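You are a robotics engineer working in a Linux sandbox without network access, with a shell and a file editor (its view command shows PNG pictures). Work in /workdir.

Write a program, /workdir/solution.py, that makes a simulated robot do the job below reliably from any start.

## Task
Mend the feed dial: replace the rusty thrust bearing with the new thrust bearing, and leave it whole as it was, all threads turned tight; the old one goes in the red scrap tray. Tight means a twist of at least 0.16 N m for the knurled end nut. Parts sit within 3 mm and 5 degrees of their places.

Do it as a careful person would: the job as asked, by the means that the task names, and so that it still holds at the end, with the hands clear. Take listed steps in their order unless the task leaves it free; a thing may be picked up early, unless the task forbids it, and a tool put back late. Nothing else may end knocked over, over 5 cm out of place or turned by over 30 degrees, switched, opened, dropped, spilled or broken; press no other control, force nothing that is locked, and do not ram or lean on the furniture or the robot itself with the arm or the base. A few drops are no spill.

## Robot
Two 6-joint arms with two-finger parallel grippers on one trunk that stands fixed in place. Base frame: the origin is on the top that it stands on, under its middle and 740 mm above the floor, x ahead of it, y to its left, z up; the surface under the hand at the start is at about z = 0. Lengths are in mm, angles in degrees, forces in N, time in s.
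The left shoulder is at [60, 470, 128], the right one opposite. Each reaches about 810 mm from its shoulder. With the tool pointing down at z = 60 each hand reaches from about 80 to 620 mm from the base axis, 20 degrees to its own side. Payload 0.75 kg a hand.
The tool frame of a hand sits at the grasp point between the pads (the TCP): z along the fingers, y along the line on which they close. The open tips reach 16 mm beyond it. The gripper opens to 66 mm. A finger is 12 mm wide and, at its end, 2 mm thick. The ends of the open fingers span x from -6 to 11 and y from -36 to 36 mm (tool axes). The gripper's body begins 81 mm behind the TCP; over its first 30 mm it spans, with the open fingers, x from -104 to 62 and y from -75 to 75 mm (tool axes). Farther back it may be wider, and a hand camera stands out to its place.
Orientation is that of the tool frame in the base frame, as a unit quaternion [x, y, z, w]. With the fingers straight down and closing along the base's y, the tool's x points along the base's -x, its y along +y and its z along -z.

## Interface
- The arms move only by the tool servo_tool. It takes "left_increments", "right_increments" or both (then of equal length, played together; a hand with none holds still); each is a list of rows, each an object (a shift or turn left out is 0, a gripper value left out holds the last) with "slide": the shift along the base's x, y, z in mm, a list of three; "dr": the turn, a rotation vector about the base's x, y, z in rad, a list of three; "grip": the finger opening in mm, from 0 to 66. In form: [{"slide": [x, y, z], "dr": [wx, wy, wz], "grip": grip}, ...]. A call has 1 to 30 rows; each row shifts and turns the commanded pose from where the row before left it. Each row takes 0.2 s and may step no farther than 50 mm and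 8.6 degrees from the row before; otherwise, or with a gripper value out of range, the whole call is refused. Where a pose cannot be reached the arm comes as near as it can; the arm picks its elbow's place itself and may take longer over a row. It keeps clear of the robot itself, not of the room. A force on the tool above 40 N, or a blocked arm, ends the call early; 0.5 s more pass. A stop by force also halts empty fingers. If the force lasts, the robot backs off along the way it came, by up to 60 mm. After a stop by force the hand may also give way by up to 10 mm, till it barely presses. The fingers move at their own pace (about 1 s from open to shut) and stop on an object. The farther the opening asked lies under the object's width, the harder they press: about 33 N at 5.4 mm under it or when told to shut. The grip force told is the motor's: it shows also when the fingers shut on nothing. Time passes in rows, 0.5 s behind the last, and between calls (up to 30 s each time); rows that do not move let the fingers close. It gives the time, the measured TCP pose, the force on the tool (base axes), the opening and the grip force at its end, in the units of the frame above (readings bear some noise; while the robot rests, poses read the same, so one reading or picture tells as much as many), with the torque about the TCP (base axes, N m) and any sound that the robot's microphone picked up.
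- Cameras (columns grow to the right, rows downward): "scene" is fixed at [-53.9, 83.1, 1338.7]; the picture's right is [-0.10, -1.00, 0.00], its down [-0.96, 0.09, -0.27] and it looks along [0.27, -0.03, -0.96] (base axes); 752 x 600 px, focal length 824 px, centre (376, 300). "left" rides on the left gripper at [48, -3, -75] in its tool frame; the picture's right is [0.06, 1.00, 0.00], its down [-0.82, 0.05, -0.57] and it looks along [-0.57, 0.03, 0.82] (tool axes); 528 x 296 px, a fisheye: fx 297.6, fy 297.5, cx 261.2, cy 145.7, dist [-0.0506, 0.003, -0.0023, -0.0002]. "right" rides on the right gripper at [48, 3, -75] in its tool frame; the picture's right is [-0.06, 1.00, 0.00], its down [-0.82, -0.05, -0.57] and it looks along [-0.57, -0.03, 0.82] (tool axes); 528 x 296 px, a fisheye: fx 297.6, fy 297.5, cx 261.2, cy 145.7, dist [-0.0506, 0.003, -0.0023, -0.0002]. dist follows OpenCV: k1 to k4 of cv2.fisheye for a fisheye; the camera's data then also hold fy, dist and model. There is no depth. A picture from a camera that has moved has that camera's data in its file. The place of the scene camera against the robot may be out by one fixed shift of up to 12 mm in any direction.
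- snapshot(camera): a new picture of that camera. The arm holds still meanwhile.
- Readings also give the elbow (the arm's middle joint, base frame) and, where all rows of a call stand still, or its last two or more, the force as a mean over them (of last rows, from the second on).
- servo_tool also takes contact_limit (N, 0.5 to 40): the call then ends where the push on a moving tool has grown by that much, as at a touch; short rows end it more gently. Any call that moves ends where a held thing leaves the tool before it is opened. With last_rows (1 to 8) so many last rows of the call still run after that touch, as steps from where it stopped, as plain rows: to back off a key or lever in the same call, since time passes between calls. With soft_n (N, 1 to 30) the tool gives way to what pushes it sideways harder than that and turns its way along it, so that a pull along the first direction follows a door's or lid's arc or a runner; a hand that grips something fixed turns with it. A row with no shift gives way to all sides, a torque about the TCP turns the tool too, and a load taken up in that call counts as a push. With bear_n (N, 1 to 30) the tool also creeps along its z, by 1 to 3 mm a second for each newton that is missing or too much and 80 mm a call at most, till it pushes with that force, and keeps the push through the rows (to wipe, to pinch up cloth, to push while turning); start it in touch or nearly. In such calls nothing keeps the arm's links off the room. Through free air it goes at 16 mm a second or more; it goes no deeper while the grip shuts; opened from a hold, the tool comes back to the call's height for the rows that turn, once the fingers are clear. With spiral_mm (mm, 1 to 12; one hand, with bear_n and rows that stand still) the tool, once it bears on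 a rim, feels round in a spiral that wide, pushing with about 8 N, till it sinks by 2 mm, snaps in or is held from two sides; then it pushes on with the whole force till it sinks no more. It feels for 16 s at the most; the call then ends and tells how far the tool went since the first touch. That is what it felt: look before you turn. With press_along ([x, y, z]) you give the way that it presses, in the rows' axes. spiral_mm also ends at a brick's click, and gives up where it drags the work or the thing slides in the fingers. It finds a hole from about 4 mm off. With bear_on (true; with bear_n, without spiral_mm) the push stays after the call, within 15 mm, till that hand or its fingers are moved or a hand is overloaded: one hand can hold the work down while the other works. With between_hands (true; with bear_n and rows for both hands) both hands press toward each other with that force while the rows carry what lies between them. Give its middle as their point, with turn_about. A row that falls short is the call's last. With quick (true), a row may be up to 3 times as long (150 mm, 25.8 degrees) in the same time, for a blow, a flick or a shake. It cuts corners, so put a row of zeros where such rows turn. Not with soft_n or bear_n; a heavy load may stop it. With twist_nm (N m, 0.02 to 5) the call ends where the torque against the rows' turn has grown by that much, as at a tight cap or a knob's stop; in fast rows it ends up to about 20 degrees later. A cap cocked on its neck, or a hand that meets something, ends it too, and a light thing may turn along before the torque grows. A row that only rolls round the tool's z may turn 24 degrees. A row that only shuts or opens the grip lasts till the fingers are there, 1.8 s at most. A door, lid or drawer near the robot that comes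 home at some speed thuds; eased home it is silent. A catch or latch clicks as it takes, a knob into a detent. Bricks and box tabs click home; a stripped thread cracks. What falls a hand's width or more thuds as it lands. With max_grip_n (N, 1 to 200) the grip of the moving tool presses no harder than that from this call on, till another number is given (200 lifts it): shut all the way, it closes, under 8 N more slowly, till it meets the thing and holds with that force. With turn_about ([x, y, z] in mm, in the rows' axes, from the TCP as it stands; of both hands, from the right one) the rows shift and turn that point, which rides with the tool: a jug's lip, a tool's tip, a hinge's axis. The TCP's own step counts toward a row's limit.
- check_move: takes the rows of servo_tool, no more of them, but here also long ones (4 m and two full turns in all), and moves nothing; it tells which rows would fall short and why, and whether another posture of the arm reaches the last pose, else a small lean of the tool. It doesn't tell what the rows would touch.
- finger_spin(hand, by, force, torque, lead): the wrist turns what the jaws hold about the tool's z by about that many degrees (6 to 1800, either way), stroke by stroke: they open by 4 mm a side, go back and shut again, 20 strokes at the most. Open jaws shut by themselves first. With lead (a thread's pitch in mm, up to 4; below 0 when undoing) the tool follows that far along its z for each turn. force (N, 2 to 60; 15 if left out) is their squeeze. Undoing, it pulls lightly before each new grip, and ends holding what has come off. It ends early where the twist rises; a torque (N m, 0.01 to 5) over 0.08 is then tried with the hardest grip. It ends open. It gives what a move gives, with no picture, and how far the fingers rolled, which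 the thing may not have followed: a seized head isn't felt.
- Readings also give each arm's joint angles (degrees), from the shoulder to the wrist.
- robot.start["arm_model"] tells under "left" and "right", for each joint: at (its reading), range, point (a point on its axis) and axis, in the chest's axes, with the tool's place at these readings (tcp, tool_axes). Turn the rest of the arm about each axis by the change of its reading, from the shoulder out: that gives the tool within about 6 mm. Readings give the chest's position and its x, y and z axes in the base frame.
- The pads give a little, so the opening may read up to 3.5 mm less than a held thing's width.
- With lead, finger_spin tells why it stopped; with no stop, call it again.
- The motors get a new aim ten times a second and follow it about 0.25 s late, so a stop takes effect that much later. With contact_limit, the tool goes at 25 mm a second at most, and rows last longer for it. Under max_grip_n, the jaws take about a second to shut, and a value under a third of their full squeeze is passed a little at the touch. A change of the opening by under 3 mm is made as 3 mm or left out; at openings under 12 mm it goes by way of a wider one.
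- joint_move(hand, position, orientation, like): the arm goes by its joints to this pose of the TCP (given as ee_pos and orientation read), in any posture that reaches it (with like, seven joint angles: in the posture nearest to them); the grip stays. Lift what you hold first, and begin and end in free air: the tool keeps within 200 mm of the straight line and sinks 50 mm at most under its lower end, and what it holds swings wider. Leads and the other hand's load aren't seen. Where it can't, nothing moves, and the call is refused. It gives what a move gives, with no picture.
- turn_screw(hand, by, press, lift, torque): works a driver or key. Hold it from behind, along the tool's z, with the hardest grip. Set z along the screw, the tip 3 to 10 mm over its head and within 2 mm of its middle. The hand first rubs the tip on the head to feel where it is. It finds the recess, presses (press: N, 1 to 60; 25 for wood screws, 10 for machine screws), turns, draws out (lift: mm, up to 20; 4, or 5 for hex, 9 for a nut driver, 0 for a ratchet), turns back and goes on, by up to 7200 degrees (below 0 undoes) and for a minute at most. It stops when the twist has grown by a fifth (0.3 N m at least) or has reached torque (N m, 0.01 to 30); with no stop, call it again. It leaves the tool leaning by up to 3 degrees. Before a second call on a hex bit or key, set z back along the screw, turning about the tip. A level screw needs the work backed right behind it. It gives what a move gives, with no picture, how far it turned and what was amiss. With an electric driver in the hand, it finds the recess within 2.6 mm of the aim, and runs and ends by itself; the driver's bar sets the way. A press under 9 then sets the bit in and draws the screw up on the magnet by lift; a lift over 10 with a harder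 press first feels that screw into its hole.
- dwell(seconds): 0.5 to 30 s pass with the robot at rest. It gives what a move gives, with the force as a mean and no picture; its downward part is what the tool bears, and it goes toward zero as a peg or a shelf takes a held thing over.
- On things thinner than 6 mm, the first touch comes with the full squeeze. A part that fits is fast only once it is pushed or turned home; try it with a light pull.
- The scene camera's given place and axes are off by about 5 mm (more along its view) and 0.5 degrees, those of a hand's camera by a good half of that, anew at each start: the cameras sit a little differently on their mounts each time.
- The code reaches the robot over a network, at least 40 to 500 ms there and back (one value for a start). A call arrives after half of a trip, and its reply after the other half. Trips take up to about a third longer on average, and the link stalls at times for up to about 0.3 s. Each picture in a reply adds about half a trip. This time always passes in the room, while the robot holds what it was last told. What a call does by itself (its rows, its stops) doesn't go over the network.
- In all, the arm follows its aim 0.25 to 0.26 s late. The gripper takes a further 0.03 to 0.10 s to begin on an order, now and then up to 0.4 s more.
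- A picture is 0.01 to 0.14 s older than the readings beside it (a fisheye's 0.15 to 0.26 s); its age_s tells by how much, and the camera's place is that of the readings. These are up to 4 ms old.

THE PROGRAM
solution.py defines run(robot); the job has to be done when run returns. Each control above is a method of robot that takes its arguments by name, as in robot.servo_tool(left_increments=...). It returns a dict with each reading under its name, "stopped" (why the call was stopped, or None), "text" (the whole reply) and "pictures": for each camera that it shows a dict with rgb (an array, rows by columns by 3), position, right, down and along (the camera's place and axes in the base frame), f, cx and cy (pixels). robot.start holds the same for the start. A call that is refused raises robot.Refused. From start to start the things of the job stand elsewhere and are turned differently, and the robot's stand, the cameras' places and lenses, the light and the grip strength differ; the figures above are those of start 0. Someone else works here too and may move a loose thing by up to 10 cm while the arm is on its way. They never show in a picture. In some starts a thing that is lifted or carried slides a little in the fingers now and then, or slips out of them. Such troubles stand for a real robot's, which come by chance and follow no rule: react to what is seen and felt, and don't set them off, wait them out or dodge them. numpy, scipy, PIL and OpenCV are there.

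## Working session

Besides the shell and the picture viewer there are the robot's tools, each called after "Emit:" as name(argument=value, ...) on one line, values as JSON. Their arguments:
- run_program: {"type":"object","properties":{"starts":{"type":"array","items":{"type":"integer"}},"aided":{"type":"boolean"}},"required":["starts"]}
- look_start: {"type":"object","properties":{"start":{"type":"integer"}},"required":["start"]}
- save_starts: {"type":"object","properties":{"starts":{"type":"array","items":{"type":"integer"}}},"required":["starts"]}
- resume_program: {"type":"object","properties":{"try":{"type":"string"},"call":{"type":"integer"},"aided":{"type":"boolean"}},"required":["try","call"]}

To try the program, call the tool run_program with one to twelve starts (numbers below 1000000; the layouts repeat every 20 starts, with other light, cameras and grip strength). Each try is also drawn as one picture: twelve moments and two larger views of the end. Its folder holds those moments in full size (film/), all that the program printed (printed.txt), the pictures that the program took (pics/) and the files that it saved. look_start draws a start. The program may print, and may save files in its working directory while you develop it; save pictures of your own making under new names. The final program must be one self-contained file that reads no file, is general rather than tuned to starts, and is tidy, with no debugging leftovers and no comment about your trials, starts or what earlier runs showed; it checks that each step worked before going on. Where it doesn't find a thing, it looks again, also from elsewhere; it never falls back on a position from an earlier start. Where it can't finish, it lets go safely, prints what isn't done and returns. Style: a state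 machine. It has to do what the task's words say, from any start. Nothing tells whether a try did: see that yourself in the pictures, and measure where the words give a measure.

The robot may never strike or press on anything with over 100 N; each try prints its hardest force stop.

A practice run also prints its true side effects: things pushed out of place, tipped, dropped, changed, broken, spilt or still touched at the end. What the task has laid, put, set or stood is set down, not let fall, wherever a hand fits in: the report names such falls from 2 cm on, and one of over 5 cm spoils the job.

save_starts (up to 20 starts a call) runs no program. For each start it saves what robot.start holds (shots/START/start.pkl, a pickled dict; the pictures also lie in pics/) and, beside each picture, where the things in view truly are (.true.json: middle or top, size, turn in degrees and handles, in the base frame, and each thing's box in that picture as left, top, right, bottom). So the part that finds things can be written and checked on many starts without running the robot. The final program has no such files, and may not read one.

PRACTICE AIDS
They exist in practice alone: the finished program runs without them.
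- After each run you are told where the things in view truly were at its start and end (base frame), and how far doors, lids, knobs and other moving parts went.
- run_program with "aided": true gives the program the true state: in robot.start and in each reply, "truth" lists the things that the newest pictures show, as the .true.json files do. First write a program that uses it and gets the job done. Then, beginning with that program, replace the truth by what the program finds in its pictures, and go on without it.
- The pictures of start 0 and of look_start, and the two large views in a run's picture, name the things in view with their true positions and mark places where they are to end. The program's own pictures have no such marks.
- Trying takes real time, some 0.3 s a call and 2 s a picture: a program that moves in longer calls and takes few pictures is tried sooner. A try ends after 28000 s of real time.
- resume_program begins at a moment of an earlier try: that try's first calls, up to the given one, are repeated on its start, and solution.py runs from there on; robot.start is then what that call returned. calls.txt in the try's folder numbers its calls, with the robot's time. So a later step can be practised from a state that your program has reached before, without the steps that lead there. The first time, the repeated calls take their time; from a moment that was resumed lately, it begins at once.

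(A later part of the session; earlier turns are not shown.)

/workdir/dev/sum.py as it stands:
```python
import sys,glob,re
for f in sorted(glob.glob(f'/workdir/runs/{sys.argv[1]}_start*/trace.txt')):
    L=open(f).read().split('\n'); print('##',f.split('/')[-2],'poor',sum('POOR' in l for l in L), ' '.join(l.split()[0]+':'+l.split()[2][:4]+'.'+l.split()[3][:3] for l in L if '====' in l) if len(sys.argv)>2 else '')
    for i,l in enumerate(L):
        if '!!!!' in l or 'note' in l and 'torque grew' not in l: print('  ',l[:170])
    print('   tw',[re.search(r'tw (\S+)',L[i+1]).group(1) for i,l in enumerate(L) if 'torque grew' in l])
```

```bash
cd /workdir; python dev/sum.py 018 x | cut -c1-1500 | grep -v "went since"; grep -h "on dial crank\|on dial lock\|====" runs/018_start35/trace.txt | sed 's/  */ /g' | cut -c1-110 | tail -42
```

```text
## 018_start29 poor 139 #0:SURV.Non #14:SEAR.Non #17:UNSC.end #120:PARK.end #130:PULL.cra #152:PARK.cra #165:PULL.loc #182:PARK.loc #192:PULL.dru #216:PARK.dru #227:PULL.rus #253:SCRA.rus #264:PICK.new #268:RECO.new #276:SEAR.new #288:PICK.new #292:RECO.new #299:SEAR.new #311:PICK.new #315:RECO.new #322:SEAR.new #334:PICK.new #338:RECO.new #345:SEAR.new #357:PICK.new #361:RECO.new #368:SEAR.new #380:PICK.new #391:RECO.new #401:PICK.new #405:RECO.new #413:SEAR.new #425:PICK.new #429:RECO.new #436:SEAR.new #448:PICK.new #461:PUT_.new #502:RECO.new #504:PICK.dru #517:PUT_.dru #554:PULL.dru #558:RECO.dru #558:SEAR.dru #561:PULL.dru #589:PUT_.dru #623:PULL.dru #627:RECO.dru #627:SEAR.dru #630:PICK.loc #645:PUT_.loc #677:PULL.loc #681:RECO.loc #681:SEAR.loc #684:PULL.loc #706:PUT_.loc #737:PULL.loc #761:PUT_.loc #788:PICK.cra #801:PUT_.cra #826:PULL.cra #842:PUT_.cra #872:PULL.cra #887:PUT_.cra #918:PULL.cra #938:PUT_.cra #970:PICK.end #984:PUT_.end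 #1013:RECO.end #1013:SEAR.end #1034:PICK.end #1049:RECO.end #1056:SEAR.end #1079:PICK.end #1085:RECO.end #1092:SEAR.end #1113:PICK.end #1119:RECO.end #1126:SEAR.end #1147:PICK.end #1153:RECO.end #1160:SEAR.end #1181:PICK.end #1187:RECO.end #1194:SEAR.end #1215:PICK.end #1221:RECO.end #1228:SEAR.end #1249:PICK.end #1255:RECO.end #1262:SEAR.end #1283:PICK.end #1289:RECO.end #1296:SEAR.end #1317:PICK.end #1323:RECO.end #1330:SEAR.end #1351:PICK.end #1351:GIVE.end
   #268 !!!! Setback('the new bearing is not seen where it was')
   #292 !!!! Setback('the new bearing is not seen where it was')
   #315 !!!! Setback('the new bearing is not seen where it was')
   #338 !!!! Setback('the new bearing is not seen where it was')
   #361 !!!! Setback('the new bearing is not seen where it was')
   #391 !!!! Setback('the fingers do not get round the new bearing')
   #405 !!!! Setback('the new bearing is not seen where it was')
   #429 !!!! Setback('the new bearing is not seen where it was')
   #463    note None ['right hand out of reach, approached as far as the arm can: row 1 (row 1: joint 5 at its end (1 is at the shoulder); short by 4.0 mm and 7.0 degrees)']
   #480    note None ['right hand out of reach, approached as far as the arm can: row 2 (row 2: the arm is stretched; short by 11.0 mm and 1.0 degrees)']
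   #485    note None ['right hand out of reach, approached as far as the arm can: row 1 (row 1: the arm is stretched; short by 12.0 mm and 1.0 degrees)']
   #488    note None ['right hand out of reach, approached as far as the arm can: row 3 (row 3: the arm is stretched; short by 0.0 mm and 0.0 degrees)', 'the right tool went
   #490    note None ['right hand out of reach, approached as far as the arm can: row 1 (row 1: the arm is stretched; short by 3.0 mm and 0.0 degrees)']
   #492    note None ['right hand out of reach, approached as far as the arm can: row 2, 3 (row 2: the arm is stretched; short by 0.0 mm and 0.0 degrees)', 'the right tool w
   #502    note stopped in row 7 (right hand): the force on the tool passed its limit at 40 N (the readings are from after the stop); the commanded pose is now the measured 
   #502 !!!! Setback('the hand is caught on the dial')
   #504    note stopped in row 5 (right hand): the force on the tool passed its limit at 40 N (the readings are from after the stop); the commanded pose is now the measured 
   #558 !!!! Setback('the drum is not seen on the spindle')
   #627 !!!! Setback('the drum is not seen on the spindle')
   #681 !!!! Setback('the lock ring is not seen on the spindle')
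   #1013 !!!! Setback('the end nut is not seen on its seat')
   #1049 !!!! Setback('the end nut is not seen where it was')
   #1085 !!!! Setback('the end nut is not seen where it was')
   #1119 !!!! Setback('the end nut is not seen where it was')
   #1153 !!!! Setback('the end nut is not seen where it was')
   #1187 !!!! Setback('the end nut is not seen where it was')
   #1221 !!!! Setback('the end nut is not seen where it was')
   #1255 !!!! Setback('the end nut is not seen where it was')
   #1289 !!!! Setback('the end nut is not seen where it was')
   #1323 !!!! Setback('the end nut is not seen where it was')
   tw []
## 018_start35 poor 0 #0:SURV.Non #14:SEAR.Non #17:UNSC.end #116:PARK.end #127:PULL.cra #147:PARK.cra #158:PULL.loc #176:PARK.loc #187:PULL.dru #212:PARK.dru #223:PULL.rus #244:SCRA.rus #254:PICK.new #268:PUT_.new #300:PICK.dru #315:PUT_.dru #352:PICK.loc #364:PUT_.loc #399:PICK.cra #412:PUT_.cra #442:PICK.end #460:PUT_.end #483:TIGH.end #578:INSP.end
   #269    note None ['left hand out of reach, approached as far as the arm can: row 27 (row 27: the arm is stretched; short by 4.0 mm and 3.0 degrees)']
   tw ['0.36', '0.35']
#0 ==== SURVEY None t 0.0
#8 on dial crank True z 116.0 yaw -0.1 ([320.0, 14.0, 143.0], -90.0, 0)
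#11 on dial crank True z 116.0 yaw -0.1 ([320.0, 14.0, 143.0], -90.0, 0)
#14 on dial crank True z 116.0 yaw 0.1 ([320.0, 14.0, 143.0], -90.0, 0)
#14 ==== SEARCH None t 30.4
#17 ==== UNSCREW end nut t 38.2
#21 on dial crank True z 116.0 yaw -0.1 ([320.0, 14.0, 143.0], -90.0, 0)
#116 ==== PARK end nut t 177.3
#127 ==== PULL_OFF crank t 190.5
#131 on dial crank True z 116.0 yaw -0.1 ([320.0, 14.0, 143.0], -90.0, 0)
#131 on dial crank True z 116.0 yaw -0.1 ([320.0, 14.0, 143.0], -90.0, 0)
#147 ==== PARK crank t 214.5
#158 ==== PULL_OFF lock ring t 227.7
#162 on dial lock ring True z 104.0 yaw -0.0 ([320.0, 20.0, 110.0], -90.0, 0)
#176 ==== PARK lock ring t 250.8
#187 ==== PULL_OFF drum t 264.0
#212 ==== PARK drum t 295.4
#223 ==== PULL_OFF rusty bearing t 309.2
#244 ==== SCRAP rusty bearing t 336.8
#254 ==== PICK_UP new bearing t 349.0
#268 ==== PUT_ON new bearing t 368.3
#300 ==== PICK_UP drum t 414.0
#315 ==== PUT_ON drum t 433.3
#352 ==== PICK_UP lock ring t 474.4
#364 ==== PUT_ON lock ring t 490.3
#399 on dial lock ring True z 104.0 yaw 0.3 ([320.0, 20.0, 110.0], -90.0, 0)
#399 ==== PICK_UP crank t 527.3
#412 ==== PUT_ON crank t 543.1
#442 on dial crank True z 116.0 yaw 0.1 ([320.0, 14.0, 143.0], -90.0, 0)
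#442 ==== PICK_UP end nut t 574.1
#460 ==== PUT_ON end nut t 595.4
#463 on dial crank True z 116.0 yaw -0.2 ([320.0, 14.0, 143.0], -90.0, 0)
#466 on dial crank True z 116.0 yaw -0.1 ([320.0, 14.0, 143.0], -90.0, 0)
#483 ==== TIGHTEN end nut t 619.6
#487 on dial crank True z 116.0 yaw 0.0 ([320.0, 14.0, 143.0], -90.0, 0)
#578 ==== INSPECT end nut t 768.8
#581 on dial crank True z 116.0 yaw -28.3 ([315.0, 17.0, 143.0], -144.0, 0)
```

```bash
cd /workdir && wc -l src/* && cat src/00_head* src/10_math* src/20_picture* src/30_shapes* src/40_parts*
```

```text
   15 src/00_head.py
   82 src/10_math.py
  283 src/20_picture.py
   70 src/30_shapes.py
   64 src/40_parts.py
   88 src/50_chain.py
   58 src/55_belief.py
  259 src/60_arm.py
   75 src/70_table.py
  216 src/75_bench.py
  384 src/80_job.py
 1594 total
"""Replaces the thrust bearing of the feed dial.

The dial is taken apart from the top (nut, crank, lock ring, drum, bearing), the rusty
bearing goes into the scrap tray, and the stack is built up again on the new one. The
hands' true poses come from fitting known shapes to the pictures of their cameras.
"""
from collections import Counter, namedtuple
from enum import Enum, auto
from itertools import islice

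import cv2
import numpy as np
from numpy.linalg import norm
from scipy.spatial.transform import Rotation

# ---------------------------------------------------------------------------
# Frames (4 x 4 matrices, mm)
# ---------------------------------------------------------------------------
EX, EY, EZ = np.eye(3)


def frame(place=(0, 0, 0), axes=None):
    pose = np.eye(4)
    pose[:3, 3] = place
    if axes is not None:
        pose[:3, :3] = axes
    return pose


def rotation(vector):
    return cv2.Rodrigues(np.asarray(vector, float))[0]


def turn_of(axes):
    """The rotation vector of a rotation matrix."""
    return Rotation.from_matrix(axes[:3, :3]).as_rotvec()


def upright(place, yaw=0.0):
    return frame(place, rotation(EZ * np.radians(yaw)))


def inverse(pose):
    return frame(-pose[:3, :3].T @ pose[:3, 3], pose[:3, :3].T)


def carry(pose, points):
    return np.asarray(points, float) @ pose[:3, :3].T + pose[:3, 3]


def nudged(pose, twist):
    """The pose shifted, and turned about its own origin, in the outer frame's axes."""
    return frame(pose[:3, 3] + twist[:3], rotation(twist[3:]) @ pose[:3, :3])


def shifted(pose, shift):
    return frame(pose[:3, 3] + shift, pose[:3, :3])


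def gap(goal, pose):
    """The twist that nudges pose onto goal."""
    return np.r_[goal[:3, 3] - pose[:3, 3], turn_of(goal[:3, :3] @ pose[:3, :3].T)]


def yaw_of(pose):
    return np.degrees(np.arctan2(pose[1, 0], pose[0, 0]))


def lean_of(pose):
    return np.degrees(np.arccos(min(1.0, abs(pose[2, 2]))))


def wrap(angle, period=360.0):
    return (angle + period / 2) % period - period / 2


def unit(vectors):
    return vectors / np.maximum(norm(vectors, axis=-1, keepdims=True), 1e-9)


def circle(count):
    angles = np.linspace(0, 2 * np.pi, count, endpoint=False)
    return np.c_[np.cos(angles), np.sin(angles), 0 * angles]


def spread(shifts, turns):
    """Covariance of a twist from deviations in mm and degrees, one for all axes or one each."""
    return np.diag(np.r_[np.ones(3) * shifts, np.ones(3) * np.radians(turns)] ** 2)


def lever(arm):
    """Maps a twist about one point to the same motion about the point `arm` away."""
    matrix = np.eye(6)
    matrix[:3, 3:] = np.cross(np.eye(3), arm).T
    return matrix


# ---------------------------------------------------------------------------
# Pictures, and fitting the outline of a known shape to their edges
# ---------------------------------------------------------------------------
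class Picture:
    """One camera picture. `pose` is the best knowledge of where the camera was."""

    def __init__(self, data):
        self.rgb = data["rgb"].astype(np.float32)
        self.size = np.array(self.rgb.shape[1::-1])
        self.focal = np.array([data["f"], data.get("fy", data["f"])])
        self.centre = np.array([data["cx"], data["cy"]])
        self.dist = data["dist"] if data.get("model") == "fisheye" else None
        axes = np.array([data["right"], data["down"], data["along"]]).T
        self.told = frame(data["position"], Rotation.from_matrix(axes).as_matrix())
        self.pose = self.told
        self.slopes = None
        self.hidden = np.zeros(self.rgb.shape[:2], np.uint8)
        self.smooth = cv2.GaussianBlur(self.rgb, (0, 0), 0.7)

    def _bend(self, angle):
        return angle * np.polyval([*self.dist[::-1], 1], angle ** 2)

    def lens(self, points):
        """Pixels of points given in the camera's frame."""
        side, depth = points[..., :2], points[..., 2:]
        if self.dist is None:
            return self.centre + self.focal * side / np.maximum(depth, 1.0)
        angle = np.arctan2(norm(side, axis=-1, keepdims=True), depth)
        return self.centre + self.focal * unit(side) * self._bend(np.minimum(angle, 1.45))

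    def project(self, points):
        return self.lens(carry(inverse(self.pose), points))

    def rays(self, pixels):
        """Directions of pixels in the base frame."""
        side = (np.asarray(pixels, float) - self.centre) / self.focal
        bent = norm(side, axis=-1, keepdims=True)
        angle = np.arctan(bent) if self.dist is None else bent
        for _ in range(0 if self.dist is None else 8):
            angle = angle + bent - self._bend(angle)
        rays = np.concatenate([unit(side) * np.sin(angle), np.cos(angle)], -1)
        return rays @ self.pose[:3, :3].T

    def on_level(self, pixels, height):
        rays, eye = self.rays(pixels), self.pose[:3, 3]
        return eye + rays * (height - eye[2]) / np.minimum(rays[..., 2:], -1e-3)

    def shows(self, pixels, margin=2):
        inside = np.all((pixels >= margin) & (pixels <= self.size - 1 - margin), axis=-1)
        cells = np.clip(np.rint(pixels), 0, self.size - 1).astype(int)
        return inside & (self.hidden[cells[..., 1], cells[..., 0]] == 0)

    def sample(self, pixels, image=None):
        image = self.smooth if image is None else image
        flat = np.asarray(pixels, np.float32).reshape(-1, 2)
        count = len(flat)
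        grid = np.resize(flat, (count // 1024 + 1, 1024, 2))
        values = cv2.remap(image, grid, None, cv2.INTER_LINEAR, borderMode=cv2.BORDER_REPLICATE)
        return values.reshape(-1, *image.shape[2:])[:count].reshape(pixels.shape[:-1] + image.shape[2:])

    def hide(self, corners):
        """Blank out a convex body, with a small margin."""
        points = np.linspace(*np.broadcast_arrays(corners[:, None], corners[None]), 6)
        hull = cv2.convexHull(np.rint(self.project(points.reshape(-1, 3))).astype(np.int32))
        cv2.fillConvexPoly(self.hidden, hull, 1)
        cv2.polylines(self.hidden, [hull], True, 1, 4)

    def top_view(self, places, height):
        """The picture as it lies on a level plane, and where it shows that plane."""
        pixels = self.project(np.dstack([places, np.full(places.shape[:2], height)]))
        return self.sample(pixels), self.shows(pixels)


def grain(image, shown, blur):
    """Direction of the edges as a doubled angle, of length near 1 on clear ones."""
    along_u = cv2.Sobel(image, cv2.CV_32F, 1, 0, scale=1 / 8)
    along_v = cv2.Sobel(image, cv2.CV_32F, 0, 1, scale=1 / 8)
    uu, vv, uv = ((a * b).sum(2) for a, b in ((along_u, along_u), (along_v, along_v), (along_u, along_v)))
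    field = np.dstack([uu - vv, 2 * uv]) / (uu + vv + 30.0)[..., None]
    return cv2.GaussianBlur(field * shown[..., None], (0, 0), blur)


def doubled(normals):
    return np.c_[normals[:, 0] ** 2 - normals[:, 1] ** 2, 2 * normals[:, 0] * normals[:, 1]]


class Shape:
    """Edges and solids of a rigid thing in its own frame.

    rings (x, y, z, radius) are level circles; walls (x, y, radius, foot, top) are
    upright cylinders that show an outline; lines (from, to, facing) are straight
    edges, seen only from the side they face, or from all sides if that is zero;
    solids (x, y, radius, foot, top) are cylinders that hide what lies behind them.
    """

    def __init__(self, rings=(), walls=(), lines=(), solids=()):
        self.rings, self.walls, self.lines, self.solids = map(list, (rings, walls, lines, solids))

    def __add__(self, other):
        return Shape(self.rings + other.rings, self.walls + other.walls,
                     self.lines + other.lines, self.solids + other.solids)

    def at(self, pose):
        """The same shape, carried to an upright pose."""
        def moved(cylinders):
            return [(*carry(pose, (x, y, 0))[:2], radius, foot + pose[2, 3], top + pose[2, 3])
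                    for x, y, radius, foot, top in cylinders]
        return Shape([(*carry(pose, ring[:3]), ring[3]) for ring in self.rings], moved(self.walls),
                     [(*carry(pose, line[:2]), pose[:3, :3] @ line[2]) for line in self.lines],
                     moved(self.solids))

    def edges(self, eye, pitch):
        """Points along all edges as seen from eye, with their directions."""
        points, tangents = [np.zeros((0, 3))], [np.zeros((0, 3))]
        lines = [(start, end) for start, end, facing in self.lines if np.dot(eye - start, facing) >= 0]
        for x, y, z, radius in self.rings:
            outward = circle(max(12, int(2 * np.pi * radius / pitch)))
            points.append((x, y, z) + radius * outward)
            tangents.append(np.cross(EZ, outward))
        for x, y, radius, foot, top in self.walls:
            distance = np.hypot(eye[0] - x, eye[1] - y)
            for side in (-1, 1) if distance > 1.15 * radius else ():
                angle = np.arctan2(eye[1] - y, eye[0] - x) + side * np.arccos(radius / distance)
                rim = (x + radius * np.cos(angle), y + radius * np.sin(angle))
                lines.append(((*rim, foot), (*rim, top)))
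        for start, end in np.reshape(lines, (-1, 2, 3)):
            count = max(2, int(norm(end - start) / pitch))
            points.append(start + np.outer((np.arange(count) + 0.5) / count, end - start))
            tangents.append(np.tile(unit(end - start), (count, 1)))
        return np.vstack(points), np.vstack(tangents)

    def hides(self, points, eye, margin=-0.3):
        hidden = np.zeros(len(points), bool)
        ray = eye - points
        rise = np.where(abs(ray[:, 2]) < 1e-6, 1e-6, ray[:, 2])
        for x, y, radius, foot, top in self.solids:
            ends = (np.array([[foot - margin], [top + margin]]) - points[:, 2]) / rise
            first, last = np.maximum(ends.min(0), 0), np.minimum(ends.max(0), 1)
            offset = points[:, :2] - (x, y)
            nearest = -(offset * ray[:, :2]).sum(1) / np.maximum((ray[:, :2] ** 2).sum(1), 1e-9)
            passing = offset + np.clip(nearest, first, last)[:, None] * ray[:, :2]
            hidden |= (first < last) & (norm(passing, axis=1) < radius + margin)
        return hidden


def outline(picture, shape, pose, screens=(), step=2.5):
    """The visible edge points of a shape: in its frame, as pixels, and their normals."""
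    eye = carry(inverse(pose), picture.pose[:3, 3])
    points, tangents = shape.edges(eye, step * max(norm(eye) - 40, 80) / picture.focal[0])
    seen = ~shape.hides(points, eye)
    for screen, screen_pose in screens:
        into = inverse(screen_pose)
        seen &= ~screen.hides(carry(into @ pose, points), carry(into, picture.pose[:3, 3]), 1.0)
    pixels = picture.project(carry(pose, points))
    along = unit(picture.project(carry(pose, points + 0.1 * tangents)) - pixels)
    seen &= picture.shows(pixels)
    return points[seen], pixels[seen], (along[:, ::-1] * (1, -1))[seen]


def nearest_edges(picture, pixels, normals, reach):
    """For each pixel, the offset of the best edge along its normal, and its contrast."""
    steps = np.arange(-reach - 1.0, reach + 1.01, 0.5)
    across = pixels[:, None] + steps[:, None] * normals[:, None]
    along = (normals[:, ::-1] * (1, -1))[:, None]
    profile = sum(picture.sample(across + k * along) for k in (-1, 0, 1)) / 3
    slope = norm(profile[:, 2:] - profile[:, :-2], axis=2)
    before, here, after = slope[:, :-2], slope[:, 1:-1], slope[:, 2:]
    merit = np.sqrt(here) * np.exp(-0.5 * (steps[2:-2] / (0.75 * reach)) ** 2)
    merit *= (here >= before) & (here > after)
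    rows, best = np.arange(len(pixels)), merit.argmax(1)
    before, here, after = before[rows, best], here[rows, best], after[rows, best]
    fraction = 0.5 * (before - after) / np.minimum(before - 2 * here + after, -1e-6)
    return steps[2:-2][best] + 0.5 * np.clip(fraction, -1, 1), here * (merit[rows, best] > 0)


Fit = namedtuple("Fit", "pose information share count")


def fit_shape(picture, shape, guess, doubt, screens=(), reaches=(5, 3.5, 2.5, 1.5, 1.5), start=None):
    """Move a shape from a guess of covariance `doubt` onto the picture's edges."""
    pose = guess if start is None else start
    prior = np.linalg.inv(doubt)
    probes = np.diag([0.01] * 3 + [1e-4] * 3)
    for reach in reaches:
        points, pixels, normals = outline(picture, shape, pose, screens)
        if len(points) < 8:
            return Fit(guess, np.zeros((6, 6)), 0.0, 0)
        offsets, contrast = nearest_edges(picture, pixels, normals, reach)
        targets = pixels + offsets[:, None] * normals
        trust = contrast ** 2 / (contrast ** 2 + 25.0) * (contrast > 2.5)
        slopes = np.stack([((picture.project(carry(nudged(pose, probe), points)) - pixels)
                            * normals).sum(1) / probe.sum() for probe in probes], 1)
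        for scale in (0.6 * reach, 0.4 * reach, 0.3 * reach):
            misses = ((targets - picture.project(carry(pose, points))) * normals).sum(1)
            weights = trust / (1 + (misses / scale) ** 2) ** 2 / max(scale, 1.0) ** 2
            information = slopes.T @ (weights[:, None] * slopes)
            pull = slopes.T @ (weights * misses) + prior @ gap(guess, pose)
            pose = nudged(pose, np.linalg.solve(information + prior, pull))
    return Fit(pose, information, float(np.mean(trust * (abs(misses) < 0.9))), len(points))


def match_map(field, pixels, normals, shifts):
    """How well an outline agrees with the picture's grain under each of some shifts."""
    cells = np.rint(pixels + shifts[:, None]).astype(int)
    inside = np.all((cells >= 0) & (cells < field.shape[1::-1]), axis=2)
    cells[~inside] = 0
    return ((field[cells[..., 1], cells[..., 0]] * doubled(normals)).sum(2) * inside).mean(1)


def square_grid(half, step):
    ticks = np.arange(-(half // step), half // step + 1) * step
    return np.stack(np.meshgrid(ticks, ticks), -1)


def best_apart(scores, places, count, apart):
    """Indices of the highest scores whose places lie at least `apart` from each other."""
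    scores, chosen = np.array(scores, float), []
    while len(chosen) < count and np.isfinite(scores).any():
        chosen.append(int(scores.argmax()))
        scores[norm(places - places[chosen[-1]], axis=1) < apart] = -np.inf
    return chosen


def seek_shape(picture, shape, guess, doubt, screens=(), tries=4):
    """Like fit_shape, but first looks for the outline all over the range of the doubt."""
    points, pixels, normals = outline(picture, shape, guess, screens)
    if len(points) < 8:
        return Fit(guess, np.zeros((6, 6)), 0.0, 0)
    middle, eye = carry(guess, points.mean(0)), picture.pose[:3, 3]
    arm = lever(middle - guess[:3, 3])[:3]
    sway = np.sqrt(np.linalg.eigvalsh(arm @ doubt @ arm.T)[-1]) * picture.focal[0] / norm(middle - eye)
    shifts = square_grid(np.clip(2.5 * sway, 4, 60), 2).reshape(-1, 2)
    scores = match_map(grain(picture.smooth, picture.hidden == 0, 2), pixels, normals, shifts)
    fits = []
    for index in best_apart(scores, shifts, tries, 4):
        here, there = picture.rays(picture.project(middle) + np.outer((0, 1), shifts[index]))
        pull = doubt @ arm.T
        gain = pull @ np.linalg.inv(arm @ pull + 1e4 * np.outer(here, here) + 1e-3 * np.eye(3))
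        start = nudged(guess, gain @ ((there - here) * norm(middle - eye)))
        fits.append(fit_shape(picture, shape, guess, doubt, screens, (4, 3, 2, 1.5, 1.5), start))
        if sway > 8:
            fits.append(fit_shape(picture, shape, guess, doubt, screens, (8, 6, 4, 3, 2, 1.5, 1.5), start))
    return max(fits, key=lambda fit: fit.share)


def likely_poses(picture, shape, middle, half, yaws, count=5):
    """Poses on a square of the table at which a shape's level edges agree best with the picture."""
    cell = 1.5
    places = middle[:2] + square_grid(half, cell)
    points, tangents = shape.edges(EZ * 1e4, cell)
    level = (abs(tangents[:, 2]) < 0.1) & ~shape.hides(points, EZ * 1e4)
    points, normals = points[level], np.cross(tangents[level], EZ)
    span = int(norm(points[:, :2], axis=1).max() / cell) + 1
    scores = np.zeros((len(yaws), *places.shape[:2]), np.float32)
    heights = np.rint(points[:, 2] / 2) * 2
    for height in np.unique(heights):
        field = cv2.split(grain(*picture.top_view(places, height), 0.8))
        for score, yaw in zip(scores, yaws):
            turn = upright((0, 0, 0), yaw)
            cells = np.rint(carry(turn, points[heights == height]) / cell).astype(int) + span
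            for layer, weights in zip(field, doubled(carry(turn, normals[heights == height])).T):
                kernel = np.zeros((2 * span + 1, 2 * span + 1), np.float32)
                np.add.at(kernel, (cells[:, 1], cells[:, 0]), weights)
                score += cv2.filter2D(layer, -1, kernel, borderType=cv2.BORDER_CONSTANT)
    places, best_yaws = places.reshape(-1, 2), scores.argmax(0).ravel()
    return [upright((*places[index], 0), yaws[best_yaws[index]])
            for index in best_apart(scores.max(0).ravel(), places, count, 12)]


def tint(colours):
    """Red and blue against green, whatever the brightness."""
    logs = np.log(colours + 12)
    return logs[..., ::2] - logs[..., 1:2]


def is_red(colours):
    return (tint(colours)[..., 0] > 0.35) & (tint(colours)[..., 1] > -0.22)


def colours_round(picture, pose, radius, height=0.0):
    """The colours that a picture shows on a circle about a pose."""
    pixels = picture.project(carry(pose, radius * circle(32) + height * EZ))
    return picture.sample(pixels)[picture.shows(pixels)]


# ---------------------------------------------------------------------------
# Shapes: the gripper's fingers, the dial and its parts
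# ---------------------------------------------------------------------------
CORNERS = np.array([(1, 1), (1, -1), (-1, -1), (-1, 1)])
HEXAGON = circle(6)[:, :2]


def finger_edges(width):
    """The three straight edges that each finger shows its camera, in the tool frame."""
    edges = np.array([[(6.8, 0.0, 15.9), (-0.8, 0.0, 15.9)],
                      [(-2.4, 0.15, 14.1), (-13.2, 3.1, -16.4)],
                      [(8.45, 3.25, 13.8), (11.9, 10.05, -2.9)]]) + (0, width / 2, 0)
    return Shape(lines=[(*edge, np.zeros(3)) for edge in (*edges, *(edges * (1, -1, 1)))])


def finger_hulls(width):
    hull = np.array([(8, 0, 16), (-1.8, 0, 16), (8, 2.4, 16), (-14.5, 3.4, -20), (12.4, 11, -5),
                     (-25.5, 5, -55), (17.5, 25, -30), (20.5, 70, -50), (-25.5, 70, -62)]) + (0, width / 2, 0)
    return hull, hull * (1, -1, 1)


def hand_underside(width):
    """Points all over the side of the hand that faces the work, in the tool frame."""
    body = square_grid(104, 8).reshape(-1, 2)
    body = body[(body[:, 0] <= 64) & (abs(body[:, 1]) <= 76)]
    camera = (48, 0, -58) + np.vstack([20 * circle(12), 10 * circle(6)])
    finger = np.vstack([np.linspace((x, width / 2 + 2, 16), (3 * x, width / 4 + 58, -55), 12) for x in (-7, 0, 8)])
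    return np.vstack([np.c_[body, np.full(len(body), -81)], camera, finger, finger * (1, -1, 1)])


def polygon(corners, height, facing=0):
    """A level, convex outline; its sides show from without (1), within (-1) or anywhere (0)."""
    corners = np.c_[corners, np.full(len(corners), height)]
    lines = []
    for start, end in zip(corners, np.roll(corners, 1, axis=0)):
        outward = np.cross(end - start, EZ)
        lines.append((start, end, facing * outward * np.sign(outward @ (start - corners.mean(0)))))
    return lines


def disc(radius, height, bore=6.25):
    return Shape(rings=[(0, 0, 0, radius), (0, 0, height, radius), (0, 0, height, bore)],
                 walls=[(0, 0, radius, 1, height - 1)], solids=[(0, 0, radius - 0.4, 0, height - 0.3)])


def bolt(place):
    return polygon(place + 7.5 * HEXAGON, 18.2, -1) + polygon(place + 6.7 * HEXAGON, 12, 1)


BASE = Shape(
    lines=(polygon(CORNERS * (44.2, 60), 12.3, -1) + polygon(CORNERS * (43.9, 58.3), 10.8, 1)
           + polygon(CORNERS * (44.6, 58.9), 0, 1) + [line for at in CORNERS * (32, 47) for line in bolt(at)]),
    walls=[(0, 0, 22.6, 22, 54), (0, 0, 29.7, 63, 69), (0, 0, 5.5, 72, 131), (0, 0, 3.8, 136, 146)],
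    rings=[(0, 0, 70, 29.8), (0, 0, 148, 3.1)],
    solids=[(0, 0, 21.5, 12, 62), (0, 0, 29.3, 62, 70), (0, 0, 5.2, 70, 133), (0, 0, 3.4, 133, 147.7)])
BEARING = disc(17.1, 12, 6.45)
DRUM = disc(27.85, 22)
RING = disc(18.6, 12)
CRANK = Shape(
    rings=[(0, 0, 18.9, 14.5), (0, 0, 18.9, 6.25), (0, 0, 0, 14.9), (0, 35, 18.4, 8), (0, -50, 54, 4)],
    walls=[(0, 0, 14.8, 1, 18), (0, 35, 11.9, 7, 14), (0, -50, 7.1, 38, 48), (0, -50, 9, 5, 12)],
    solids=[(0, 0, 14.3, 0, 18.6), (0, 35, 11.7, 4, 15), (0, 35, 8.5, 15, 18.2), (0, -50, 8.7, 3, 15),
            (0, -50, 5.5, 15, 32), (0, -50, 6.8, 32, 52)] + [(0, y, 5.5, 4, 15) for y in range(-42, 25, 6)])
NUT = Shape(rings=[(0, 0, 18, 13.4), (0, 0, 18, 4.45), (0, 0, 5, 13.6)], walls=[(0, 0, 13.7, 6, 17)],
            solids=[(0, 0, 9, 0, 5), (0, 0, 13.2, 5, 17.7)])
TRAY_SIDES = np.array([130.0, 100.0])
TRAY_FLOOR, TRAY_RIM = 4.0, 25.0
TRAY = Shape(lines=polygon(CORNERS * (TRAY_SIDES / 2 - 0.5), TRAY_RIM - 0.5))
FLANGE, SHOULDER, SPINDLE_TOP = 70.0, 133.0, 148.0
PITCH = 1.25
THREAD_LENGTH = 7.5


class Where(Enum):
    SPINDLE = auto()
    HAND = auto()
    TABLE = auto()
    TRAY = auto()
    LOST = auto()


class Finish(Enum):
    """Tint of a surface, and half the logarithm of its brightness against the table's."""
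    STEEL = (0.0, 0.02, 0.08)
    BLACK = (0.0, 0.05, -0.33)
    RUST = (0.52, -0.3, -0.15)
    BRASS = (0.12, -0.7, 0.08)


class Part:
    """A part of the dial, and what is known of its whereabouts."""

    def __init__(self, name, shape, finish, level, pad, keeps_yaw=False):
        self.name, self.shape, self.finish, self.keeps_yaw = name, shape, finish, keeps_yaw
        self.pad = np.array(pad)
        self.radius, self.height = shape.walls[0][2], shape.rings[0][2] or shape.rings[1][2]
        self.span = max(np.hypot(x, y) + radius for x, y, radius, _, _ in shape.solids)
        self.round = self.span < self.radius + 1
        self.opening = min(66.0, 2 * self.radius + 16)
        self.seat = frame(level * EZ)
        self.where = Where.SPINDLE
        self.on_dial = self.seat
        self.on_table = None
        self.in_hand = self.gripped = None

    @property
    def seated(self):
        miss = gap(self.on_dial, self.seat)
        return abs(miss[2]) < 2.5 and (self.round or abs(np.degrees(miss[5])) < 3)

    def fills(self, width):
        return abs(width + 0.7 - 2 * self.radius) < 3.5

    def grasp(self, yaw, tilt=0.0):
        """The hand's pose in the part's frame, with the pads across its middle."""
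        along, height = self.pad
        return hand_pose(height * EZ, yaw) @ frame(axes=rotation(EY * np.radians(tilt))) @ frame((-along, 0, -10))

    def grasps(self, tilts=(0,)):
        yaws = range(0, 360, 15) if self.round else (90, 270)
        return [self.grasp(yaw, tilt) for tilt in tilts for yaw in yaws]

    def has_its_finish(self, picture, pose):
        face = colours_round(picture, pose, self.radius / 2 + 3, self.height)
        ground = colours_round(picture, pose, self.radius + 14)
        if min(len(face), len(ground)) < 6:
            return False
        face, ground = np.median(face, axis=0), np.median(ground, axis=0)
        seen = np.r_[tint(face), 0.5 * np.log((face.sum() + 1) / (ground.sum() + 1))]
        return min(Finish, key=lambda finish: norm(seen - finish.value)) is self.finish
```

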